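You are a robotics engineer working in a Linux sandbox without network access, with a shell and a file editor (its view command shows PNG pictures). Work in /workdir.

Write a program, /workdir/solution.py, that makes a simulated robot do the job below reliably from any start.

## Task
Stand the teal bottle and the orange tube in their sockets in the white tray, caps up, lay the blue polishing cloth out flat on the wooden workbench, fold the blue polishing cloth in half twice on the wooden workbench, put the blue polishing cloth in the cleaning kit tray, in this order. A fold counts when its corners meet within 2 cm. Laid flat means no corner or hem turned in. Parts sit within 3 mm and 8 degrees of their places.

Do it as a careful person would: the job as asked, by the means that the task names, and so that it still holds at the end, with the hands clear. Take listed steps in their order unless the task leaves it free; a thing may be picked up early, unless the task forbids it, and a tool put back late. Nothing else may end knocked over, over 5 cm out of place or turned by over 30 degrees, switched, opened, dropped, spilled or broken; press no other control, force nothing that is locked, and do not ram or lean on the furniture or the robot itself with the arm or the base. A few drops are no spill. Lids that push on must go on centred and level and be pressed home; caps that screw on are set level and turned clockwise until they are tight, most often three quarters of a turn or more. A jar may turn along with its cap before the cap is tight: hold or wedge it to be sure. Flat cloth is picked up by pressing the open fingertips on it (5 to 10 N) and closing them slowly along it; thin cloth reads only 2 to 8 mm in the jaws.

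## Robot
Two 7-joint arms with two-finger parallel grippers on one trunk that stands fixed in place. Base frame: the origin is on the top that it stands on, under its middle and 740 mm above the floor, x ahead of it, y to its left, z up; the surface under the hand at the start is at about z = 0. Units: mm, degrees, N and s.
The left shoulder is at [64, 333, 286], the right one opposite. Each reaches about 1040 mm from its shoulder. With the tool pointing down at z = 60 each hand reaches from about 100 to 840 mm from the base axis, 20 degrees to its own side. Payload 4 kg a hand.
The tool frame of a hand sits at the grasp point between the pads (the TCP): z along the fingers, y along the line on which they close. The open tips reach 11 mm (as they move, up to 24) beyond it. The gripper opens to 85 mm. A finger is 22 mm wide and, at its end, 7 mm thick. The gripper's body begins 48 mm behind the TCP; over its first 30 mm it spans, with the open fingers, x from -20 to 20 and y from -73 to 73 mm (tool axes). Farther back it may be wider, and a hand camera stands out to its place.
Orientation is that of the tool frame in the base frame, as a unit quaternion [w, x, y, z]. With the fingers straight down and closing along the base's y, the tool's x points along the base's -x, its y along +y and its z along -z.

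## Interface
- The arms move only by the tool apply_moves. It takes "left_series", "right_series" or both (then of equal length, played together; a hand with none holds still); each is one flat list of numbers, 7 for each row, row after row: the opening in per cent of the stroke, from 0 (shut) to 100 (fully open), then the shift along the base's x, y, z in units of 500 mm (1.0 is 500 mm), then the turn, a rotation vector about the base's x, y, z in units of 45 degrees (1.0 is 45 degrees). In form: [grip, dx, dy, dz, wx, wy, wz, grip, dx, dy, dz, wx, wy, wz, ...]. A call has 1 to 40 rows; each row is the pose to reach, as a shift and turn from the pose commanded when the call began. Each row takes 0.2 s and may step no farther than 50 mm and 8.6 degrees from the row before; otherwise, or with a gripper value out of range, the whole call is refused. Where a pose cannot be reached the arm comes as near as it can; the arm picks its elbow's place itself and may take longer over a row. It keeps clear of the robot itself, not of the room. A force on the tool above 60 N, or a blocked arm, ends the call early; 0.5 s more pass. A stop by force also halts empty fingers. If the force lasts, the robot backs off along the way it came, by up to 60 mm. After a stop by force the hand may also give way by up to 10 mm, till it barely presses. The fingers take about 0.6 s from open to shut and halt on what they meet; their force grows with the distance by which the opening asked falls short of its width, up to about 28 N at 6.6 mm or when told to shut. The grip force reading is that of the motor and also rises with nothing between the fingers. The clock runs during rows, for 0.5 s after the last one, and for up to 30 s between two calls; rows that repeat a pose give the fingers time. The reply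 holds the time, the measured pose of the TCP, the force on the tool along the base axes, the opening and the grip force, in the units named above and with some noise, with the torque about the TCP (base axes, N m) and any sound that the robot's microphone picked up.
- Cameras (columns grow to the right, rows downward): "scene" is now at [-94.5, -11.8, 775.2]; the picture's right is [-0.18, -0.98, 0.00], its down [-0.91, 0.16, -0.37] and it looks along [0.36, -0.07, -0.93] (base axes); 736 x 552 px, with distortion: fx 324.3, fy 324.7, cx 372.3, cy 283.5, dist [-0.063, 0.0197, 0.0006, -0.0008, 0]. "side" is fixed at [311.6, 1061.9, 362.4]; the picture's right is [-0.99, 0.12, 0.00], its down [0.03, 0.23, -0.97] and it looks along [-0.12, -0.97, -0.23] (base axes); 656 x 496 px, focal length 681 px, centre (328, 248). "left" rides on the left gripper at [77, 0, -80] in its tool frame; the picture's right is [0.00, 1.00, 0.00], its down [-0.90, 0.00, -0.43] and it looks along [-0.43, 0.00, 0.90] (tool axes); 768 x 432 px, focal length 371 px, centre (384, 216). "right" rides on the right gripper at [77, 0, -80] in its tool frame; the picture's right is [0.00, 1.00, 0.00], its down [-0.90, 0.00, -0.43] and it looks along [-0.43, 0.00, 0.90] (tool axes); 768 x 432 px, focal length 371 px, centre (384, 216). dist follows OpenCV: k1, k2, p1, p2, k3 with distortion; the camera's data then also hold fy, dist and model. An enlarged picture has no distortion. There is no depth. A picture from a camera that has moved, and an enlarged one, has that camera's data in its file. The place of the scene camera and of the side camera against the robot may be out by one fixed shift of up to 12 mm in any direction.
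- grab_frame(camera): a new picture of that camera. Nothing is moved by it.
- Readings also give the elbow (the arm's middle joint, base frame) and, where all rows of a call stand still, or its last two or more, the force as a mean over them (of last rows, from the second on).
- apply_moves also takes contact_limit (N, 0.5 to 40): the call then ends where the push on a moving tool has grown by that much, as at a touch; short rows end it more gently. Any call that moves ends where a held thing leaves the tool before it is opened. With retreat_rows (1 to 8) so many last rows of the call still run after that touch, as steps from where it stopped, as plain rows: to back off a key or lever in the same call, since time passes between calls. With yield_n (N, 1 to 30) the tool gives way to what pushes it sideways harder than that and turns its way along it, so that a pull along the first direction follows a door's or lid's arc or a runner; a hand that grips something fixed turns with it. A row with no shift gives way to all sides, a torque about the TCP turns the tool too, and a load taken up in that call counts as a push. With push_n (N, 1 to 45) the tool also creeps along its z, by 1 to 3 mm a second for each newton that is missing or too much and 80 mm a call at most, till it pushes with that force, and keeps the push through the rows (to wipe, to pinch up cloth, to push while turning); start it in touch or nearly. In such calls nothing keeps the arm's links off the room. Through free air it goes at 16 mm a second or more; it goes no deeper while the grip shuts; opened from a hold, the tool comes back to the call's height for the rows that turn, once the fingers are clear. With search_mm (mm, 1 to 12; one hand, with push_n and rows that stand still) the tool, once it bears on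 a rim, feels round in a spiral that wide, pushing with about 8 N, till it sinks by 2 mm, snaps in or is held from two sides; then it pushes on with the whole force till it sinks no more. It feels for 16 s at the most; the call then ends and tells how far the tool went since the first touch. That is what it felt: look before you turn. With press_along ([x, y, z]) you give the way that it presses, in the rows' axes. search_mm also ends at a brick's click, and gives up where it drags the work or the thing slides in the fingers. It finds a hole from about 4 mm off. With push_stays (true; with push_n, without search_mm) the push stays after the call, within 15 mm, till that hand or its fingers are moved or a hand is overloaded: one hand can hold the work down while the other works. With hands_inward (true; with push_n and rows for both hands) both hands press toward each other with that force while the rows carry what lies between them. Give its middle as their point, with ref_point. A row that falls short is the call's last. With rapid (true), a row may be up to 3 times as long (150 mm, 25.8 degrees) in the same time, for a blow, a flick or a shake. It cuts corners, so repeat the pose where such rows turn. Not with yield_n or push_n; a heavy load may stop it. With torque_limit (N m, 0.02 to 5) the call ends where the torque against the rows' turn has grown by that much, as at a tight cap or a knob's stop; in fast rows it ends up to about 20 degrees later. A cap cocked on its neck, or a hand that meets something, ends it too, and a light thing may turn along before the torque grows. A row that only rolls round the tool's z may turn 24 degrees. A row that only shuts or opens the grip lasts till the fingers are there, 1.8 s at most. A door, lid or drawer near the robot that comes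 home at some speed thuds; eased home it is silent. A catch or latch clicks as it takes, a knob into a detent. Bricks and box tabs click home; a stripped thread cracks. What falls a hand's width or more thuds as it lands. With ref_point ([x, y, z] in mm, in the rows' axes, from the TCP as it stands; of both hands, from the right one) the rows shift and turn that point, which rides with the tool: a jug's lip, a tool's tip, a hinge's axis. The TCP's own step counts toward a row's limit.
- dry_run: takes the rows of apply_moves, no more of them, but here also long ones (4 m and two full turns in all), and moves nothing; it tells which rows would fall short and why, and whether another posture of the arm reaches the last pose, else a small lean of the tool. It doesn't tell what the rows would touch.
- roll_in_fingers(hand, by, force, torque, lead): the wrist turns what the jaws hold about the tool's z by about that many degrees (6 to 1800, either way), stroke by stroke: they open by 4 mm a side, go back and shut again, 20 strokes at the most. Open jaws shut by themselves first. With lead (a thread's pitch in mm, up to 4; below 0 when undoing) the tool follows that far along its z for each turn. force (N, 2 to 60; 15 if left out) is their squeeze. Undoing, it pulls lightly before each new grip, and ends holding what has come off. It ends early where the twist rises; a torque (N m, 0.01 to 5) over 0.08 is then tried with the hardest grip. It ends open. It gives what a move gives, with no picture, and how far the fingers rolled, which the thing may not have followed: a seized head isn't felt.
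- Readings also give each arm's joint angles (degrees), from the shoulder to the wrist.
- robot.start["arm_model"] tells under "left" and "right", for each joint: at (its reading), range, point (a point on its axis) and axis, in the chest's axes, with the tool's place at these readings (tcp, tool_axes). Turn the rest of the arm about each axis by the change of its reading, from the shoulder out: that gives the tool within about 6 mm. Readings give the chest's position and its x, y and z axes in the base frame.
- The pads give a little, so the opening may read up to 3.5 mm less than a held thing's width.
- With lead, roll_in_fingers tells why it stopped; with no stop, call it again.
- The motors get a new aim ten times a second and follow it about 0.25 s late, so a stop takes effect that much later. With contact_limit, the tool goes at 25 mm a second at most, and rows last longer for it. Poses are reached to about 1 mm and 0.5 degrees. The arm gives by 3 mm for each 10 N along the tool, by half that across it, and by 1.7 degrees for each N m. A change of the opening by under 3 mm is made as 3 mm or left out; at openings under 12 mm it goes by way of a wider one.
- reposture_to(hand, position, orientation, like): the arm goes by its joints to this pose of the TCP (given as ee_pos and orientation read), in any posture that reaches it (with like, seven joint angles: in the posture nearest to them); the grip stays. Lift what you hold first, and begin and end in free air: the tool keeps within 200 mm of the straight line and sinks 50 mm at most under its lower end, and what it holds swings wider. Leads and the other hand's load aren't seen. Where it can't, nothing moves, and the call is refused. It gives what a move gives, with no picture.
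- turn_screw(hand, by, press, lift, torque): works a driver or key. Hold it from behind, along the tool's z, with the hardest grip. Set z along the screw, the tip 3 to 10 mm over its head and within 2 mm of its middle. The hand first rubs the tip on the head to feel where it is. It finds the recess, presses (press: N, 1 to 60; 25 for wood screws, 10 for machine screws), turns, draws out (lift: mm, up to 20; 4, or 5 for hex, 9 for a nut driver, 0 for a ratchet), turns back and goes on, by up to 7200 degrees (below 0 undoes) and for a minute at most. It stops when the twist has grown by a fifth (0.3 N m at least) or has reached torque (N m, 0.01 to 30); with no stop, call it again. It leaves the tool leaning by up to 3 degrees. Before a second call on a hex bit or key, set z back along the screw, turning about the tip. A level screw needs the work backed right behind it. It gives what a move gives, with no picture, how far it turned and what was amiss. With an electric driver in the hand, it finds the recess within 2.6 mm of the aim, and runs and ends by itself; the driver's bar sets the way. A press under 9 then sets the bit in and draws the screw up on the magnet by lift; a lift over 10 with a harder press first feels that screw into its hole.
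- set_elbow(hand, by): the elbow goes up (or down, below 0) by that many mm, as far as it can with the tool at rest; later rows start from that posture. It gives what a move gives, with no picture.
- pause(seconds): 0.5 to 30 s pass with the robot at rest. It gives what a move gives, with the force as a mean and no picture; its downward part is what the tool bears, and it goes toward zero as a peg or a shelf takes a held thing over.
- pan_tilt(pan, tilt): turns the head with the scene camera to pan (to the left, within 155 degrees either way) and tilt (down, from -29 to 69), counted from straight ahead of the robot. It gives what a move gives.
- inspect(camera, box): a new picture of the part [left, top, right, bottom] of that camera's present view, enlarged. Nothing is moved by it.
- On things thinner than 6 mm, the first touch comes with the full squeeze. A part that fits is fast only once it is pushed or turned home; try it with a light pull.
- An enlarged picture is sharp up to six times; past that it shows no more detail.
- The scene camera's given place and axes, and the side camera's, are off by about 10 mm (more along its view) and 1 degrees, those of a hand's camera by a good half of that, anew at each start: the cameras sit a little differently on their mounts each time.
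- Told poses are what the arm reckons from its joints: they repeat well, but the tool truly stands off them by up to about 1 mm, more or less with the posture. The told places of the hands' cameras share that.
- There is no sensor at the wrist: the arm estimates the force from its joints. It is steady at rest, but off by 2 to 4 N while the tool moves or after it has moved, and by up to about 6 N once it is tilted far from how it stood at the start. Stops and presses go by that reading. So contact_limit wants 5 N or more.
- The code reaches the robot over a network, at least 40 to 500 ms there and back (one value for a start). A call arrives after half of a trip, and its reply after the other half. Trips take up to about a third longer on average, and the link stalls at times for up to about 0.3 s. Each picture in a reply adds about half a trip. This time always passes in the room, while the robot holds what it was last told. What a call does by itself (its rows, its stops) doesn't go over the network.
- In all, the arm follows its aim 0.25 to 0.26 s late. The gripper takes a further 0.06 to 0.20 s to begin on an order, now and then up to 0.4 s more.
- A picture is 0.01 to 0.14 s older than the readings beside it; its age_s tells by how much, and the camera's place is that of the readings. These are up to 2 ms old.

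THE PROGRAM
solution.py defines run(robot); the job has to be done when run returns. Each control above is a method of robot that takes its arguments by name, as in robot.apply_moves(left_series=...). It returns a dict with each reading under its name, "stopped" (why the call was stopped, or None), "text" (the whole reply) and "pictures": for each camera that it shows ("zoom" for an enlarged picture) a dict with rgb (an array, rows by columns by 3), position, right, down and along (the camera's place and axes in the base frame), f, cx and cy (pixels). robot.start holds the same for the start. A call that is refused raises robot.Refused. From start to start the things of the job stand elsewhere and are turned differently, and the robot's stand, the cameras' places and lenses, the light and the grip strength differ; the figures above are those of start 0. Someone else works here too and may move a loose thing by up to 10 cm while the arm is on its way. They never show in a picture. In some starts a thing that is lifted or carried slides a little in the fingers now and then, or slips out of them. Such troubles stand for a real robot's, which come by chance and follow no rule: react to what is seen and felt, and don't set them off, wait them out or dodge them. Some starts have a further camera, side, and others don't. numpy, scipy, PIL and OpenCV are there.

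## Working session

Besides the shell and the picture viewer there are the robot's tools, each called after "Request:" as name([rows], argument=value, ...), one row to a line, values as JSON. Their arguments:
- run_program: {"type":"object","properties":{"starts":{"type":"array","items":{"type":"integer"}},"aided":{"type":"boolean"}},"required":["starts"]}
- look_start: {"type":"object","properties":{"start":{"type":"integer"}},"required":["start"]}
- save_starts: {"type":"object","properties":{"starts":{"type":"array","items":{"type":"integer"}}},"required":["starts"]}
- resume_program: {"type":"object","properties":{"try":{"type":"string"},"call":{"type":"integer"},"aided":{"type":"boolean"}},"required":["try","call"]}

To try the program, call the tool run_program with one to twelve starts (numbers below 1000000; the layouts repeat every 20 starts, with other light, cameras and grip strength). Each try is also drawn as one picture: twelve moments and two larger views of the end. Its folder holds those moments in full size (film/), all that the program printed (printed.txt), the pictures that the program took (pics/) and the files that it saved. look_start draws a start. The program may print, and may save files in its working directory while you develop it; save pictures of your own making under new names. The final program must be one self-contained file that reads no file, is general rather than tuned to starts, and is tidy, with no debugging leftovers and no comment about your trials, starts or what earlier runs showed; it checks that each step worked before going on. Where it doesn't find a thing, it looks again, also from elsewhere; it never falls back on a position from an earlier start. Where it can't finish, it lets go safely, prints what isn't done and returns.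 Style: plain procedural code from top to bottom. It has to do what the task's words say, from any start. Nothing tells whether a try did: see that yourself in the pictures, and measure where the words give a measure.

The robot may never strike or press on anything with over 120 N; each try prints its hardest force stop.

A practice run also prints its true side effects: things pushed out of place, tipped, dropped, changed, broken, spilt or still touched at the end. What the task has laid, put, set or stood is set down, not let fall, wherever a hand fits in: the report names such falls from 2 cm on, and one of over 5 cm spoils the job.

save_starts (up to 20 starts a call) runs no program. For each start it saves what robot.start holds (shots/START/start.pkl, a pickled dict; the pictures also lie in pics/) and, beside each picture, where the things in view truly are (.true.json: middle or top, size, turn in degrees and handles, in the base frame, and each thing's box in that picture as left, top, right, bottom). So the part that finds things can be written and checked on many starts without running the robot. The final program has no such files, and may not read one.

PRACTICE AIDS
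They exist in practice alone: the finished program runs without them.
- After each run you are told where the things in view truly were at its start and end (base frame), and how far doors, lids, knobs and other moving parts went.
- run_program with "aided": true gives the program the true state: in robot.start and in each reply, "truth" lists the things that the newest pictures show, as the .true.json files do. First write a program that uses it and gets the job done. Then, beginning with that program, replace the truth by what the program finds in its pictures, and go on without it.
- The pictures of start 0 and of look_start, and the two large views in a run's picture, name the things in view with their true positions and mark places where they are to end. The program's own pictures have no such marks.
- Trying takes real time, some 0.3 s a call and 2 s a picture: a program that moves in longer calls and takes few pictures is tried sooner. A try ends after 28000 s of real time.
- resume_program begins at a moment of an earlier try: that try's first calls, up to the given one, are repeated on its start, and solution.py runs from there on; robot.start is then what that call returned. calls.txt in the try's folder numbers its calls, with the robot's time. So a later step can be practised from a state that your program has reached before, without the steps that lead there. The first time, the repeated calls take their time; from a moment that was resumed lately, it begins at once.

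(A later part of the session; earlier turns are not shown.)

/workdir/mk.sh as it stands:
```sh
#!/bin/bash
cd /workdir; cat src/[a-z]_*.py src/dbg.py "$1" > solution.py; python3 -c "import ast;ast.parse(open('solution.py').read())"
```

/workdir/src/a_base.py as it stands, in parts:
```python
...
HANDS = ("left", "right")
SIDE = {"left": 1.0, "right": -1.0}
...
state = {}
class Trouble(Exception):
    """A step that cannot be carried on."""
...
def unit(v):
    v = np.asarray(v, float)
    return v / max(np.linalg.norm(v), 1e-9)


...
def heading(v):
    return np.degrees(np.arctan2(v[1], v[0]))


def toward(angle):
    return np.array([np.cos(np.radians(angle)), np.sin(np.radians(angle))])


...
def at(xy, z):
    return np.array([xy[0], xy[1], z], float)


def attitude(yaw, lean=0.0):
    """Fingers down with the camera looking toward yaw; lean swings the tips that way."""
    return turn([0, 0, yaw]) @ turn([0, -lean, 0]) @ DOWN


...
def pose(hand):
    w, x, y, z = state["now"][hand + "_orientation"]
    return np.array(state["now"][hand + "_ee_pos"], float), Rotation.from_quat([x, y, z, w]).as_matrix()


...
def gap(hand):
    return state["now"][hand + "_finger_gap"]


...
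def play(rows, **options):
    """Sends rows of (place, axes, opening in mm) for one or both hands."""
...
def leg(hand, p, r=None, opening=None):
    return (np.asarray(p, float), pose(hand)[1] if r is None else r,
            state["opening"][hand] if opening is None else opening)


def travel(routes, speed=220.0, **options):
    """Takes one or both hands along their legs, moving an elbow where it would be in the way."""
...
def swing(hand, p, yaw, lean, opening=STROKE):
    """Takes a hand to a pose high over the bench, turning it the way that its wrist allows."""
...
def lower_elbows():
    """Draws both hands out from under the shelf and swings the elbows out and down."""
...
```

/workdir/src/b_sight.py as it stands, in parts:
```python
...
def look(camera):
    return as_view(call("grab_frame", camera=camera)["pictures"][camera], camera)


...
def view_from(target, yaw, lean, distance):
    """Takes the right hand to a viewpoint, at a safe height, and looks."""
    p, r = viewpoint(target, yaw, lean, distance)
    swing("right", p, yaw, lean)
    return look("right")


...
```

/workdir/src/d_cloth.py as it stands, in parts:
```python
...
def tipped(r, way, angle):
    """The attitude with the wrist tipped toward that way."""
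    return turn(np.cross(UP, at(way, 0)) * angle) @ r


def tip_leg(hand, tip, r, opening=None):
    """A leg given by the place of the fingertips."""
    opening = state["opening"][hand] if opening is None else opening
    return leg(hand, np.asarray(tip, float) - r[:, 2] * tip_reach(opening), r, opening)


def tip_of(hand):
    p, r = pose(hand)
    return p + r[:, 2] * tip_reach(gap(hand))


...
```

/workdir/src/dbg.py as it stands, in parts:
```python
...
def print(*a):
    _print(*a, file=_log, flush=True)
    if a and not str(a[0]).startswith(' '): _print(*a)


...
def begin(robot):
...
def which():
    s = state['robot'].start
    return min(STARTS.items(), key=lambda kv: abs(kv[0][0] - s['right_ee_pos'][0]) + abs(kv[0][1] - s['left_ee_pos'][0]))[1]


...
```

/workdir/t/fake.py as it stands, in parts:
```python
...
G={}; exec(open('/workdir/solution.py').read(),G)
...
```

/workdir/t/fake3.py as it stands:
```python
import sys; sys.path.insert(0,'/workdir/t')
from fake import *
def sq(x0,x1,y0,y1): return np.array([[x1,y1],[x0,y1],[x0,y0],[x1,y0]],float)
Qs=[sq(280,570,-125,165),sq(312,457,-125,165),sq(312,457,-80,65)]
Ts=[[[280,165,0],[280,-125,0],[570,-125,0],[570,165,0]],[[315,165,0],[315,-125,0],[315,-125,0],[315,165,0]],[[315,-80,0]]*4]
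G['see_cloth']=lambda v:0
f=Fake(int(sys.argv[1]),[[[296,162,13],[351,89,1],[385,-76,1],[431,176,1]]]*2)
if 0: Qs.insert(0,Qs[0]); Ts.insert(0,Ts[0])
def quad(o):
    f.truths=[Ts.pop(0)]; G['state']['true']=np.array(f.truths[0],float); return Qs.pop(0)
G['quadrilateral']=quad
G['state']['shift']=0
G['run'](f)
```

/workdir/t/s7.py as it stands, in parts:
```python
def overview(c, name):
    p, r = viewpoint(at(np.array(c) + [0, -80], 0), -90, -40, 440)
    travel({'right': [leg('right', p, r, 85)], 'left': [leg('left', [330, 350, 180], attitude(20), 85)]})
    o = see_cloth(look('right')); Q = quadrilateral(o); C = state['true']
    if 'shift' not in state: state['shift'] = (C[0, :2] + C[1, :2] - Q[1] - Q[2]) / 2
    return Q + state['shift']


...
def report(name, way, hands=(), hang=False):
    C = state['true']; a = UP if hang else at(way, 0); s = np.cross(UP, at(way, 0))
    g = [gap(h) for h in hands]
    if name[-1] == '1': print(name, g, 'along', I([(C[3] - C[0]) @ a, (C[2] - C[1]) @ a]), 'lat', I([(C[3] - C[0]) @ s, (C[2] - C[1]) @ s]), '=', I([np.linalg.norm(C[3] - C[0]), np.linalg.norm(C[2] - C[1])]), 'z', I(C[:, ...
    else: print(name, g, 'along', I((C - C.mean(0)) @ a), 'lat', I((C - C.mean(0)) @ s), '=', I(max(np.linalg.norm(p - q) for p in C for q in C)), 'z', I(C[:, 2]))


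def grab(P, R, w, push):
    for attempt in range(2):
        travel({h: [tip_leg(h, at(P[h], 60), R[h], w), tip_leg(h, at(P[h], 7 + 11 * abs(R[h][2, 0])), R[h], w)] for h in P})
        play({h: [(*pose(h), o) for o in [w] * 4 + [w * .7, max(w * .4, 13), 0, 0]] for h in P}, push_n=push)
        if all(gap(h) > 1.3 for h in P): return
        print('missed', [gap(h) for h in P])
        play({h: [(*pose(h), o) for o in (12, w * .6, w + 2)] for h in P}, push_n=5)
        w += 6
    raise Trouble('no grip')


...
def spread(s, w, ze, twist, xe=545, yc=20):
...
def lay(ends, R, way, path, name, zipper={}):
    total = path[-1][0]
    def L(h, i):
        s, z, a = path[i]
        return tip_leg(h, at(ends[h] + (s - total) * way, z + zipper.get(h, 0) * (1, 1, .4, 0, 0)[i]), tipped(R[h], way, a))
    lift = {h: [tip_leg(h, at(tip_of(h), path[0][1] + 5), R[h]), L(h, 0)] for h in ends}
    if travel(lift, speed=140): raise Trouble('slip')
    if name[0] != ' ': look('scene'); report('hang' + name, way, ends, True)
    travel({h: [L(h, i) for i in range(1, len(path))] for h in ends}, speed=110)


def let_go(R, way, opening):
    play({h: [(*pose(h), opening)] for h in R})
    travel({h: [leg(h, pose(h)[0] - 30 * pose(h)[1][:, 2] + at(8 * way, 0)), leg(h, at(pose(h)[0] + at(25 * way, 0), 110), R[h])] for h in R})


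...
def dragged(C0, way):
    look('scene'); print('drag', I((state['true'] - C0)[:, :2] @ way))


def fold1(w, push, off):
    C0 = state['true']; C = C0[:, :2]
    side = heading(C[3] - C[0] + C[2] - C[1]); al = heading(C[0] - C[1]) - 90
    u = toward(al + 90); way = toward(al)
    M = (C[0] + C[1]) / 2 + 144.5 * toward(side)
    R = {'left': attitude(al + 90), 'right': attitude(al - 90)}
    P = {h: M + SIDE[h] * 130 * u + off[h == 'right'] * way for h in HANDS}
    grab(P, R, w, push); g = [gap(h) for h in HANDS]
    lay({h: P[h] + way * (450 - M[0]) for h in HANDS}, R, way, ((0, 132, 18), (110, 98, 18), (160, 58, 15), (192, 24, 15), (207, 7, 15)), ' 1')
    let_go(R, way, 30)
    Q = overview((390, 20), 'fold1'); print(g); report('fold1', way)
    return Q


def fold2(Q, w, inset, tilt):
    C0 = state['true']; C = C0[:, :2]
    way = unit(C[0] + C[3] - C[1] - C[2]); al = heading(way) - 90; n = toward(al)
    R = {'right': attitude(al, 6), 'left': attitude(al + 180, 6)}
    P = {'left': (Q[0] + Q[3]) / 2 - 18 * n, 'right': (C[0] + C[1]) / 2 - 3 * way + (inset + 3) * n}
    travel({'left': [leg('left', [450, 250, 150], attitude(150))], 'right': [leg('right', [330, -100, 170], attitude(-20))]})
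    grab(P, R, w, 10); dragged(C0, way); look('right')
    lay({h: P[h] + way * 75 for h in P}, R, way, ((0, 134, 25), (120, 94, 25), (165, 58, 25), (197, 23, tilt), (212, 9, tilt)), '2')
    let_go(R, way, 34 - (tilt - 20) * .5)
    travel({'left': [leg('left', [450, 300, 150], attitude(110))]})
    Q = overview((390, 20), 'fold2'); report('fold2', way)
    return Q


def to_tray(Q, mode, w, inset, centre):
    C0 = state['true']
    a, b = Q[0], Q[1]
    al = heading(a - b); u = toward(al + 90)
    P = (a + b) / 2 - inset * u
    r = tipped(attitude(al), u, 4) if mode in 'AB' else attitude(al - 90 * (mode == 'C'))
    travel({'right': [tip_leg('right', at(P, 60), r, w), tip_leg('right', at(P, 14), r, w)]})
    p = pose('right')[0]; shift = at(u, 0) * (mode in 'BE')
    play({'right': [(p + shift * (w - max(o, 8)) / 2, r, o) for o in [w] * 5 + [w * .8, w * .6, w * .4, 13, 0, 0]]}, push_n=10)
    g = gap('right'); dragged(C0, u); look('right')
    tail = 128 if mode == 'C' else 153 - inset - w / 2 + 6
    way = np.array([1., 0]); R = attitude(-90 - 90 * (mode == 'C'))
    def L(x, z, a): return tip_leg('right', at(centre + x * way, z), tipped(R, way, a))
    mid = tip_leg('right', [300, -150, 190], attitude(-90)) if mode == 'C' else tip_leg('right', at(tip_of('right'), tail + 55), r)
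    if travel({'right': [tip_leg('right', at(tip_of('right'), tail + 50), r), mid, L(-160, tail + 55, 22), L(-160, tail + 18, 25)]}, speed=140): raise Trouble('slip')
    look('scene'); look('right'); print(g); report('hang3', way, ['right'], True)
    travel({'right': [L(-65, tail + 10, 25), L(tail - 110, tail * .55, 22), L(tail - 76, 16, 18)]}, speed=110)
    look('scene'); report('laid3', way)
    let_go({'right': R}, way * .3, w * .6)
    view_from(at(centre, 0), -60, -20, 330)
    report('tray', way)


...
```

View /workdir/v/a.png

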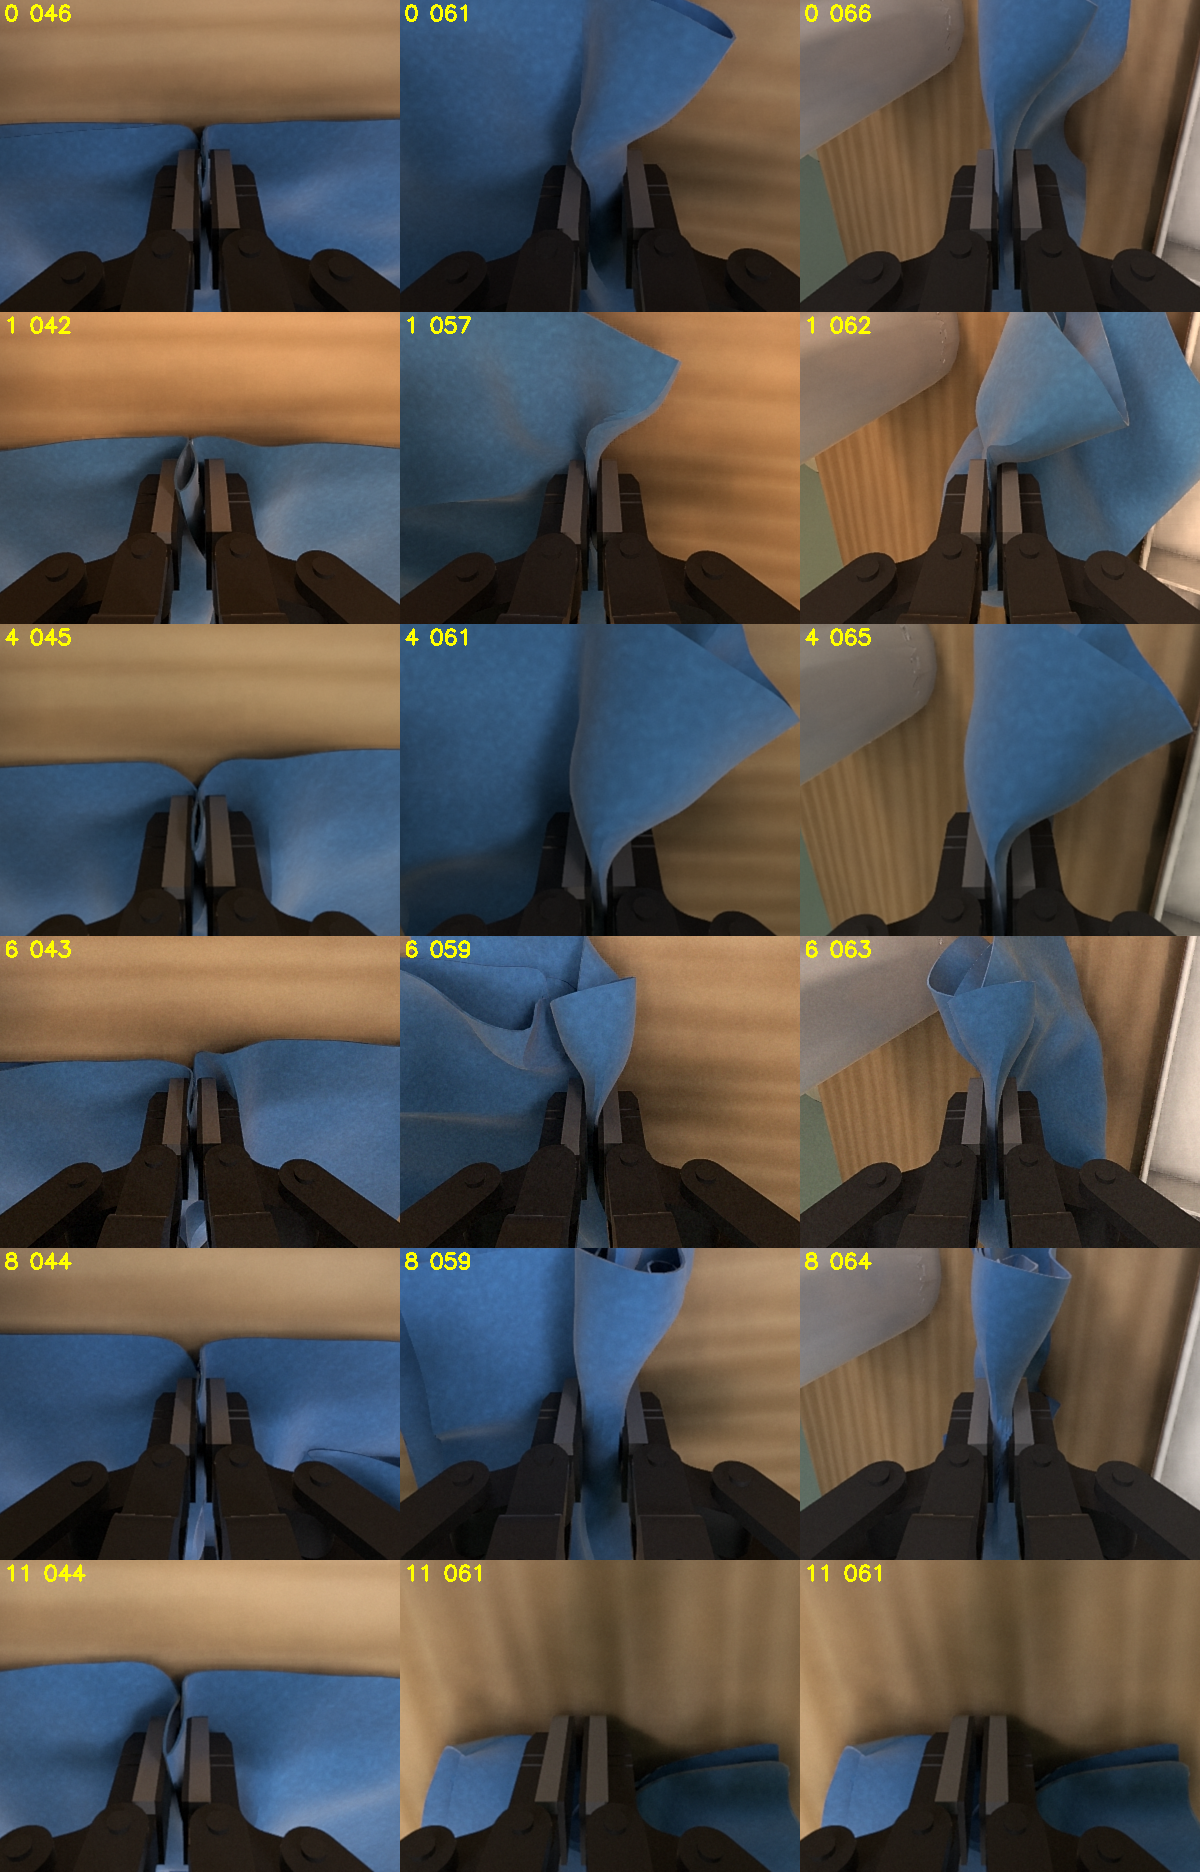

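```bash
cd /workdir; python3 - <<'E'
s=open('t/s7.py').read()
s=s.replace("def grab(P, R, w, push):","def grab(P, R, w, push, shut=None):\n    shut = shut or {h: 0 for h in P}")
s=s.replace("for o in [w] * 4 + [w * .7, max(w * .4, 13), 0, 0]] for h in P}, push_n=push)","for o in [w] * 4 + [w * .7, max(w * .4, shut[h] + 13)] + [shut[h]] * 3] for h in P}, push_n=push)")
s=s.replace("def fold1(w, push, off):","def fold1(w, push, off, shut):").replace("grab(P, R, w, push); g = [gap(h) for h in HANDS]","grab(P, R, w, push, {h: shut for h in HANDS}); g = [gap(h) for h in HANDS]")
s=s.replace("    if name[0] != ' ': look('scene'); report('hang' + name, way, ends, True)\n","    if name[0] != ' ':\n        look('scene'); report('hang' + name, way, ends, True); look('right')\n")
s=s[:s.index('def fold2(')]+'''def fold2(Q, w, inset, shut):
    C0 = state['true']; C = C0[:, :2]
    way = unit(C[0] + C[3] - C[1] - C[2]); al = heading(way) - 90; n = toward(al)
    R = {'right': attitude(al, 6), 'left': attitude(al + 180, 6)}
    P = {'left': (Q[0] + Q[3]) / 2 - 18 * n, 'right': (C[0] + C[1]) / 2 - 3 * way + (inset + 3) * n}
    travel({'left': [leg('left', [450, 250, 150], attitude(150))], 'right': [leg('right', [330, -100, 170], attitude(-20))]})
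    grab(P, R, w, 9, dict(zip(HANDS, shut))); print([gap(h) for h in HANDS]); dragged(C0, way)
    lay({h: P[h] + way * 75 for h in P}, R, way, ((0, 134, 25), (120, 94, 25), (165, 58, 22), (197, 23, 20), (212, 9, 20)), '2')
    let_go(R, way, 36)
    travel({'left': [leg('left', [450, 300, 150], attitude(110))]})
    Q = overview((390, 20), 'fold2'); report('fold2', way)
    return Q


def flip2(Q, w, inset, shut):
    C0 = state['true']; C = C0[:, :2]
    way = unit(C[0] + C[3] - C[1] - C[2]); al = heading(way) - 90; n = toward(al)
    def A(h, s, a): return tipped(tipped(attitude(al + (-45 + 90 * s if h == 'right' else 225 - 90 * s)), SIDE[h] * n, 9), way, a)
    P = {'right': (C[1] + C[2]) / 2 + inset * unit(n + way), 'left': Q[3] + (inset + 4) * unit(way - n)}
    E = {'right': (C[0] + C[3]) / 2 + 6 * unit(n - way)}
    E['left'] = E['right'] + n * ((P['left'] - P['right']) @ n - 2)
    travel({'left': [leg('left', [480, 150, 170], attitude(130)), leg('left', [500, -40, 150], A('left', 0, 0), w)], 'right': [leg('right', [300, -150, 200], attitude(-60)), leg('right', [290, -130, 150], A('right', 0, 0), w)]})
    grab(P, {h: A(h, 0, 0) for h in HANDS}, w, 8, dict(zip(HANDS, shut))); print([gap(h) for h in HANDS]); dragged(C0, way); look('right')
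    def L(h, s, z, a): return tip_leg(h, at(P[h] + s * (E[h] - P[h]), z), A(h, min(1, s * 1.3), a))
    if travel({h: [L(h, *k) for k in ((.04, 35, 0), (.2, 85, 0), (.45, 110, 8), (.7, 88, 18), (.9, 42, 22), (1, 16, 22))] for h in HANDS}, speed=130): raise Trouble('slip')
    look('scene'); report('laid2', way, HANDS); look('right')
    play({h: [(*pose(h), 30)] for h in HANDS})
    travel({h: [leg(h, pose(h)[0] - 40 * pose(h)[1][:, 2] + at(8 * way, 0)), leg(h, at(pose(h)[0] + at(25 * way + 30 * SIDE[h] * n, 0), 130))] for h in HANDS})
    travel({'left': [leg('left', [450, 330, 150], attitude(100))], 'right': [leg('right', [330, -50, 200], attitude(0))]})
    Q = overview((390, 60), 'fold2'); report('flip2', way)
    a, b, c, d = Q
    return np.array([c, d, a, b])


def to_tray(Q, inset, w, shut, centre):
    C0 = state['true']
    a, b = Q[0], Q[1]
    al = heading(a - b); flip = abs(al) > 90
    if flip: al = al % 360 - 360
    u = toward(al + 90)
    if flip: swing('right', at((a + b) / 2, 170), al + 180, 0)
    r = attitude(al + 180 * flip)
    grab({'right': (a + b) / 2 - inset * u}, {'right': r}, w, 9, {'right': shut}); print(gap('right')); dragged(C0, u)
    way = np.array([1., 0]); R = attitude(90 if flip else -90)
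    def L(x, z, a): return tip_leg('right', at(centre + x * way, z), tipped(R, way, a))
    if travel({'right': [tip_leg('right', at(tip_of('right'), 170), pose('right')[1]), L(-150, 175, 22), L(-150, 135, 25)]}, speed=140): raise Trouble('slip')
    look('scene'); report('hang3', way, ['right'], True); look('right')
    travel({'right': [L(-70, 108, 22), L(-5, 58, 15), L(82 - inset, 16, 12)]}, speed=110)
    let_go({'right': R}, way * .3, w * .6)
    view_from(at(centre, 0), -60 + 90 * flip, -20, 330)
    report('tray', way)


ORDER = [0, 1, 2, 4, 5, 6, 7, 8, 9, 10, 11, 12]


def run(robot):
    begin(robot)
    i = ORDER.index(which())
    v = (((68, 9, (0, 0), 0), (68, 9, (0, 0), 0), (76, 9, (-4, -4), 4.5))[i % 3] if i < 9 else (68, 9, (0, 0), 0),
         (72, 14, ((5, 5), (7, 7), (9, 9))[i // 3]) if i < 9 else ((56, 10, (0, 0)), (60, 12, (6, 6)), (66, 16, (6, 6)))[i - 9],
         ((50, 80, 10), (50, 80, 15), (36, 76, 12), (58, 84, 19))[i % 4])
    print('V', v)
    lower_elbows()
    try:
        spread(7, 54, 24, 25)
        Q = fold1(*v[0])
        Q = (fold2 if i < 9 else flip2)(Q, *v[1])
        to_tray(Q, *v[2], np.array([340., -353]))
    except Trouble as e:
        print('TROUBLE', e)
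'''
open('t/s8.py','w').write(s)
E
./mk.sh t/s8.py; cd /tmp; for k in 0 9 10 11 12; do python3 /workdir/t/fake3.py $k 2>&1 | cut -c1-150 | grep -i 'V \|trouble\|error\|tray\|line\|SHORT'; done; python3 /workdir/t/fake3.py 10 >/dev/null; tail -42 log.txt | cut -c1-140
```

```text
V ((68, 9, (0, 0), 0), (72, 14, (5, 5)), (50, 80, 10))
tray [] along 0 0 0 0 lat 0 0 0 0 = 0 z 0 0 0 0
V ((76, 9, (-4, -4), 4.5), (72, 14, (9, 9)), (50, 80, 10))
tray [] along 0 0 0 0 lat 0 0 0 0 = 0 z 0 0 0 0
V ((68, 9, (0, 0), 0), (56, 10, (0, 0)), (50, 80, 15))
TROUBLE an arm has no way to its next pose
V ((68, 9, (0, 0), 0), (60, 12, (6, 6)), (36, 76, 12))
TROUBLE an arm has no way to its next pose
V ((68, 9, (0, 0), 0), (66, 16, (6, 6)), (58, 84, 19))
TROUBLE an arm has no way to its next pose
  t37 l p[545 145  48] g40.0 F[0 0 0] el379 r p[551 -99  48] g40.0 F[0 0 0] el370 
  t38 l p[545 145  80] g40.0 F[0 0 0] el398 r p[551 -99  80] g40.0 F[0 0 0] el389 
  t41 r p[ 430 -177  315] g85.0 F[0 0 0] el505 l p[330 350 180] g85.0 F[0 0 0] el536 
  TRUTH [[296, 162, 13], [351, 89, 1], [385, -76, 1], [431, 176, 1]] open 0 top 0
flat 280 165 0 280 -125 0 570 -125 0 570 165 0 sides 290 290 290 290 shear 0.0
  elbow left -50 11 11
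  elbow right -50 11 11
  t48 l p[424 150  24] g68.0 F[0 0 0] el489 r p[ 424 -110   24] g68.0 F[0 0 0] el470 
  t51 l p[424 150  24] g2.3 F[0 0 0] el489 r p[ 424 -110   24] g2.3 F[0 0 0] el470 
  elbow left -50 12 12
  t56 l p[250 150 155] g2.3 F[0 0 0] el509 r p[ 250 -110  155] g2.3 F[0 0 0] el535 
  t60 l p[456 150  30] g2.3 F[0 0 0] el391 r p[ 456 -110   30] g2.3 F[0 0 0] el415 
  t61 l p[456 150  30] g30.0 F[0 0 0] el391 r p[ 456 -110   30] g30.0 F[0 0 0] el415 
  t62 l p[481 150 110] g30.0 F[0 0 0] el473 r p[ 481 -110  110] g30.0 F[0 0 0] el498 
  t65 r p[ 390 -177  315] g85.0 F[0 0 0] el472 l p[330 350 180] g85.0 F[0 0 0] el448 
  TRUTH [[280, 165, 0], [280, -125, 0], [570, -125, 0], [570, 165, 0]] open 0 top 0
[2.3, 2.3]
fold1 [] along 0 0 lat 0 0 = 0 0 z 0 0 0 0
  elbow left -50 26 26
  elbow right -50 26 26
  t73 l p[482 134 168] g56.0 F[0 0 0] el519 r p[ 299 -148  196] g56.0 F[0 0 0] el537 
  t76 l p[500 -40 150] g56.0 F[0 0 0] el497 r p[ 290 -130  150] g56.0 F[0 0 0] el538 
  t77 r p[ 319 -118   28] g56.0 F[0 0 0] el449 l p[ 450 -115   28] g56.0 F[0 0 0] el434 
  t80 r p[ 319 -118   28] g2.3 F[0 0 0] el449 l p[ 450 -115   28] g2.3 F[0 0 0] el434 
[2.3, 2.3]
  TRUTH [[315, 165, 0], [315, -125, 0], [315, -125, 0], [315, 165, 0]] open 0 top 0
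drag 0 0 0 0
  TRUTH [[315, 165, 0], [315, -125, 0], [315, -125, 0], [315, 165, 0]] open 0 top 0
  t85 l p[446 170  38] g2.3 F[0 0 0] el371 r p[316 170  38] g2.3 F[0 0 0] el353 
  TRUTH [[315, 165, 0], [315, -125, 0], [315, -125, 0], [315, 165, 0]] open 0 top 0
laid2 [2.3, 2.3] along 145 -145 -145 145 lat 0 0 0 0 = 290 z 0 0 0 0
  TRUTH [[315, 165, 0], [315, -125, 0], [315, -125, 0], [315, 165, 0]] open 0 top 0
  t86 l p[446 170  38] g30.0 F[0 0 0] el371 r p[316 170  38] g30.0 F[0 0 0] el353 
  elbow right 50 3 3
  t89 l p[476 195 130] g30.0 F[0 0 0] el417 r p[286 195 130] g30.0 F[0 0 0] el439 
  elbow right 100 7 7
  t93 l p[450 330 150] g30.0 F[0 0 0] el470 r p[330 -50 200] g30.0 F[0 0 0] el686 
  t97 r p[ 390 -137  315] g85.0 F[0 0 0] el702 l p[330 350 180] g85.0 F[0 0 0] el419 
  TRUTH [[315, 165, 0], [315, -125, 0], [315, -125, 0], [315, 165, 0]] open 0 top 0
flip2 [] along 0 0 0 0 lat 0 0 0 0 = 0 z 0 0 0 0
  t100 r p[384 -80 170] g85.0 F[0 0 0] el673 
TROUBLE an arm has no way to its next pose
```

```bash
cd /workdir; python3 - <<'E'
s=open('t/s8.py').read()
a=s.index('def flip2('); b=s.index('def to_tray(')
s=s[:a]+'''def flip2(Q, w, inset, shut):
    C0 = state['true']; C = C0[:, :2]
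    way = -unit(C[0] + C[3] - C[1] - C[2]); al = heading(-way) - 90; n = toward(al)
    def A(h, s, a): return tipped(tipped(attitude(al + (45 - 90 * s if h == 'right' else 135 + 90 * s)), SIDE[h] * n, 9), way, a)
    P = {'right': (C[0] + C[3]) / 2 + inset * unit(n + way), 'left': Q[0] + (inset + 4) * unit(way - n)}
    E = {'right': (C[1] + C[2]) / 2 + 6 * unit(n - way)}
    E['left'] = E['right'] + n * ((P['left'] - P['right']) @ n - 2)
    travel({'left': [leg('left', [480, 250, 150], attitude(110))], 'right': [leg('right', [330, 0, 170], attitude(0))]})
    grab(P, {h: A(h, 0, 0) for h in HANDS}, w, 8, dict(zip(HANDS, shut))); print([gap(h) for h in HANDS]); dragged(C0, way); look('right')
    def L(h, s, z, a): return tip_leg(h, at(P[h] + s * (E[h] - P[h]), z), A(h, min(1, s * 1.3), a))
    if travel({h: [L(h, *k) for k in ((.04, 35, 0), (.2, 85, 0), (.45, 110, 8), (.7, 88, 18), (.9, 42, 22), (1, 16, 22))] for h in HANDS}, speed=130): raise Trouble('slip')
    look('scene'); report('laid2', way, HANDS); look('right')
    play({h: [(*pose(h), 30)] for h in HANDS})
    travel({h: [leg(h, pose(h)[0] - 40 * pose(h)[1][:, 2] + at(8 * way, 0)), leg(h, at(pose(h)[0] + at(25 * way + 20 * SIDE[h] * n, 0), 130))] for h in HANDS})
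    travel({'left': [leg('left', [480, 100, 170], attitude(170)), leg('left', [450, 330, 170], attitude(100))], 'right': [leg('right', [330, -200, 170], attitude(-50))] * 2})
    Q = overview((390, 0), 'fold2'); report('flip2', way)
    return Q


'''+s[b:]
s=s.replace('''; flip = abs(al) > 90
    if flip: al = al % 360 - 360
''','\n').replace("    if flip: swing('right', at((a + b) / 2, 170), al + 180, 0)\n    r = attitude(al + 180 * flip)","    r = attitude(al)").replace("attitude(90 if flip else -90)","attitude(-90)").replace("-60 + 90 * flip","-60")
open('t/s8.py','w').write(s)
E
./mk.sh t/s8.py; cd /tmp; for k in 0 10 11 12; do python3 /workdir/t/fake3.py $k 2>&1 | cut -c1-150 | grep -i 'V \|trouble\|error\|tray\|line\|SHORT'; done; python3 /workdir/t/fake3.py 10 >/dev/null; tail -36 log.txt | grep '^  [te]' | cut -c1-140
```

```text
V ((68, 9, (0, 0), 0), (72, 14, (5, 5)), (50, 80, 10))
tray [] along 0 0 0 0 lat 0 0 0 0 = 0 z 0 0 0 0
V ((68, 9, (0, 0), 0), (56, 10, (0, 0)), (50, 80, 15))
TROUBLE an arm has no way to its next pose
V ((68, 9, (0, 0), 0), (60, 12, (6, 6)), (36, 76, 12))
TROUBLE an arm has no way to its next pose
V ((68, 9, (0, 0), 0), (66, 16, (6, 6)), (58, 84, 19))
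TROUBLE an arm has no way to its next pose
  t11 l p[260 480 201] g85.0 F[0 0 0] el468 
  t15 r p[ 161 -431  155] g85.0 F[0 0 0] el641 
  t19 r p[ 260 -480  201] g85.0 F[0 0 0] el468 
  elbow right -50 13 13
  t25 l p[426 171  27] g54.0 F[0 0 0] el388 r p[384 -66  27] g54.0 F[0 0 0] el457 
  t27 l p[426 171  27] g2.3 F[0 0 0] el388 r p[384 -66  27] g2.3 F[0 0 0] el457 
  t31 l p[215 145 301] g2.3 F[0 0 0] el492 r p[215 -99 301] g2.3 F[0 0 0] el477 
  t36 l p[545 145  48] g2.3 F[0 0 0] el379 r p[551 -99  48] g2.3 F[0 0 0] el370 
  t37 l p[545 145  48] g40.0 F[0 0 0] el379 r p[551 -99  48] g40.0 F[0 0 0] el370 
  t38 l p[545 145  80] g40.0 F[0 0 0] el398 r p[551 -99  80] g40.0 F[0 0 0] el389 
  t41 r p[ 430 -177  315] g85.0 F[0 0 0] el505 l p[330 350 180] g85.0 F[0 0 0] el536 
  elbow left -50 11 11
  elbow right -50 11 11
  t48 l p[424 150  24] g68.0 F[0 0 0] el489 r p[ 424 -110   24] g68.0 F[0 0 0] el470 
  t51 l p[424 150  24] g2.3 F[0 0 0] el489 r p[ 424 -110   24] g2.3 F[0 0 0] el470 
  elbow left -50 12 12
  t56 l p[250 150 155] g2.3 F[0 0 0] el509 r p[ 250 -110  155] g2.3 F[0 0 0] el535 
  t60 l p[456 150  30] g2.3 F[0 0 0] el391 r p[ 456 -110   30] g2.3 F[0 0 0] el415 
  t61 l p[456 150  30] g30.0 F[0 0 0] el391 r p[ 456 -110   30] g30.0 F[0 0 0] el415 
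  t62 l p[481 150 110] g30.0 F[0 0 0] el473 r p[ 481 -110  110] g30.0 F[0 0 0] el498 
  t65 r p[ 390 -177  315] g85.0 F[0 0 0] el472 l p[330 350 180] g85.0 F[0 0 0] el448 
  t68 l p[480 250 150] g85.0 F[0 0 0] el519 r p[330   0 170] g85.0 F[0 0 0] el481 
  t71 r p[319 158  28] g56.0 F[0 0 0] el374 l p[450 155  28] g56.0 F[0 0 0] el459 
  t73 r p[319 158  28] g2.3 F[0 0 0] el374 l p[450 155  28] g2.3 F[0 0 0] el459 
  t77 l p[447 -83  79] g2.3 F[0 0 0] el434 r p[316 -83  79] g2.3 F[0 0 0] el435 
```

```bash
cd /workdir; sed -i 's/(.45, 110, 8), (.7, 88, 18), (.9, 42, 22), (1, 16, 22))/(.45, 110, 6), (.7, 88, 12), (.9, 42, 16), (1, 16, 16))/; s/135 + 90 \* s))/135 + 72 * s))/' t/s8.py; ./mk.sh t/s8.py; cd /tmp; for k in 10 11 12; do python3 /workdir/t/fake3.py $k 2>&1 | cut -c1-150 | grep -i 'V \|trouble\|error\|tray\|line\|SHORT'; done; tail -26 log.txt | grep '^  [te]' | cut -c1-140
```

```text
V ((68, 9, (0, 0), 0), (56, 10, (0, 0)), (50, 80, 15))
TROUBLE an arm has no way to its next pose
V ((68, 9, (0, 0), 0), (60, 12, (6, 6)), (36, 76, 12))
TROUBLE an arm has no way to its next pose
V ((68, 9, (0, 0), 0), (66, 16, (6, 6)), (58, 84, 19))
TROUBLE an arm has no way to its next pose
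  t38 l p[545 145  80] g40.0 F[0 0 0] el398 r p[551 -99  80] g40.0 F[0 0 0] el389 
  t41 r p[ 430 -177  315] g85.0 F[0 0 0] el505 l p[330 350 180] g85.0 F[0 0 0] el536 
  elbow left -50 11 11
  elbow right -50 11 11
  t48 l p[424 150  24] g68.0 F[0 0 0] el489 r p[ 424 -110   24] g68.0 F[0 0 0] el470 
  t51 l p[424 150  24] g2.3 F[0 0 0] el489 r p[ 424 -110   24] g2.3 F[0 0 0] el470 
  elbow left -50 12 12
  t56 l p[250 150 155] g2.3 F[0 0 0] el509 r p[ 250 -110  155] g2.3 F[0 0 0] el535 
  t60 l p[456 150  30] g2.3 F[0 0 0] el391 r p[ 456 -110   30] g2.3 F[0 0 0] el415 
  t61 l p[456 150  30] g30.0 F[0 0 0] el391 r p[ 456 -110   30] g30.0 F[0 0 0] el415 
  t62 l p[481 150 110] g30.0 F[0 0 0] el473 r p[ 481 -110  110] g30.0 F[0 0 0] el498 
  t65 r p[ 390 -177  315] g85.0 F[0 0 0] el472 l p[330 350 180] g85.0 F[0 0 0] el448 
  t68 l p[480 250 150] g85.0 F[0 0 0] el520 r p[330   0 170] g85.0 F[0 0 0] el481 
  t71 r p[324 154  25] g66.0 F[0 0 0] el373 l p[446 151  25] g66.0 F[0 0 0] el459 
  t73 r p[324 154  25] g6.0 F[0 0 0] el373 l p[446 151  25] g6.0 F[0 0 0] el459 
  t77 l p[ 438 -114   52] g6.0 F[0 0 0] el419 r p[ 316 -114   52] g6.0 F[0 0 0] el432 
```

```bash
cd /tmp; cat > /tmp/why.py <<'E'
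exec(open('/workdir/t/fake3.py').read())
for h in G['HANDS']:
    q=G['joints'](h); print(h,np.round(q),np.round(G['forward'](h,q)[2][[3,5]]).tolist(),round(G['room'](h,q),1))
E
python3 /tmp/why.py 12 | tail -2
```

```text
left [ 38.  72. -44.  44.  41.  94. -96.] [[377.0, 88.0, 419.0], [487.0, -198.0, 346.0]] 20.2
right [-16.  71. -87. 142.  98.  66.   4.] [[437.0, -448.0, 432.0], [268.0, -198.0, 346.0]] 0.4
```

```bash
cd /workdir; sed -i "s/way \* (450 - M\[0\])/way * (state['xf'] - M[0])/; s/        spread(7, 54, 24, 25)/        state['xf'] = 450 if i < 9 else 480\n        spread(7, 54, 24, 25, yc=20 if i < 9 else 50)/" t/s8.py; sed -i 's/sq(312,457,-125,165),sq(312,457,-80,65)/sq(342,487,-95,195),sq(342,487,-80,65)/; s/\[\[315,165,0\],\[315,-125,0\],\[315,-125,0\],\[315,165,0\]\]/[[345,195,0],[345,-95,0],[345,-95,0],[345,195,0]]/' t/fake3.py; ./mk.sh t/s8.py; cd /tmp; for k in 0 10 11 12; do python3 /workdir/t/fake3.py $k 2>&1 | cut -c1-150 | grep -i 'V \|trouble\|error\|tray\|line\|SHORT'; done; tail -26 log.txt | grep '^  [te]' | cut -c1-140
```

```text
V ((68, 9, (0, 0), 0), (72, 14, (5, 5)), (50, 80, 10))
tray [] along 0 0 0 0 lat 0 0 0 0 = 0 z 0 0 0 0
V ((68, 9, (0, 0), 0), (56, 10, (0, 0)), (50, 80, 15))
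TROUBLE an arm has no way to its next pose
V ((68, 9, (0, 0), 0), (60, 12, (6, 6)), (36, 76, 12))
TROUBLE an arm has no way to its next pose
V ((68, 9, (0, 0), 0), (66, 16, (6, 6)), (58, 84, 19))
tray [] along 0 0 0 0 lat 0 0 0 0 = 0 z 0 0 0 0
  t78 l p[468 -97  39] g30.0 F[0 0 0] el405 r p[345 -97  39] g30.0 F[0 0 0] el416 
  t80 l p[ 487 -122  130] g30.0 F[0 0 0] el393 r p[ 325 -122  130] g30.0 F[0 0 0] el496 
  t81 l p[482  26 157] g30.0 F[0 0 0] el549 r p[ 328 -174  157] g30.0 F[0 0 0] el514 
  elbow left -50 11 11
  t86 l p[450 330 170] g30.0 F[0 0 0] el445 r p[ 330 -200  170] g30.0 F[0 0 0] el520 
  t89 r p[ 390 -197  315] g85.0 F[0 0 0] el451 l p[330 350 180] g85.0 F[0 0 0] el385 
  t93 r p[415   7  18] g84.0 F[0 0 0] el361 
  t96 r p[415   7  18] g19.0 F[0 0 0] el361 
  t101 r p[ 200 -353  157] g19.0 F[0 0 0] el511 
  t104 r p[ 369 -353   40] g19.0 F[0 0 0] el427 
  t105 r p[ 369 -353   40] g50.4 F[0 0 0] el427 
  t107 r p[ 377 -353  110] g50.4 F[0 0 0] el493 
  t108 r p[ 347 -364  227] g85.0 F[0 0 0] el441 
```

```bash
cd /tmp; python3 /tmp/why.py 10 | tail -2; tail -5 log.txt | cut -c1-140
```

```text
left [ 43.  76. -43.  19.  43. 108. -83.] [[363.0, 58.0, 392.0], [538.0, -203.0, 397.0]] 5.5
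right [-22.  64. -95. 137.  84.  64.  16.] [[402.0, -484.0, 477.0], [284.0, -204.0, 397.0]] 5.3
laid2 [2.3, 2.3] along -145 145 145 -145 lat 0 0 0 0 = 290 z 0 0 0 0
  TRUTH [[345, 195, 0], [345, -95, 0], [345, -95, 0], [345, 195, 0]] open 0 top 0
  t78 l p[476 -97  39] g30.0 F[0 0 0] el399 r p[346 -97  39] g30.0 F[0 0 0] el416 
  t80 l p[ 489 -119  103] g30.0 F[0 0 0] el391 r p[ 332 -119  103] g30.0 F[0 0 0] el476 
TROUBLE an arm has no way to its next pose
```

```bash
cd /workdir; python3 - <<'E'
s=open('t/s8.py').read()
s=s.replace("leg(h, at(pose(h)[0] + at(25 * way + 20 * SIDE[h] * n, 0), 130))]","leg(h, at(pose(h)[0] + at(10 * way + 15 * SIDE[h] * n, 0), 120), A(h, 1, 0))]").replace("yc=20 if i < 9 else 50","yc=20 if i < 9 else 70")
open('t/s8.py','w').write(s)
E
sed -i 's/sq(342,487,-95,195)/sq(342,487,-85,205)/; s/345,195/345,205/g; s/345,-95/345,-85/g' t/fake3.py; ./mk.sh t/s8.py; cd /tmp; for k in 0 10 11 12; do python3 /workdir/t/fake3.py $k 2>&1 | cut -c1-150 | grep -i 'V \|trouble\|error\|tray\|line\|SHORT'; done
```

```text
V ((68, 9, (0, 0), 0), (72, 14, (5, 5)), (50, 80, 10))
tray [] along 0 0 0 0 lat 0 0 0 0 = 0 z 0 0 0 0
V ((68, 9, (0, 0), 0), (56, 10, (0, 0)), (50, 80, 15))
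tray [] along 0 0 0 0 lat 0 0 0 0 = 0 z 0 0 0 0
V ((68, 9, (0, 0), 0), (60, 12, (6, 6)), (36, 76, 12))
tray [] along 0 0 0 0 lat 0 0 0 0 = 0 z 0 0 0 0
V ((68, 9, (0, 0), 0), (66, 16, (6, 6)), (58, 84, 19))
tray [] along 0 0 0 0 lat 0 0 0 0 = 0 z 0 0 0 0
```

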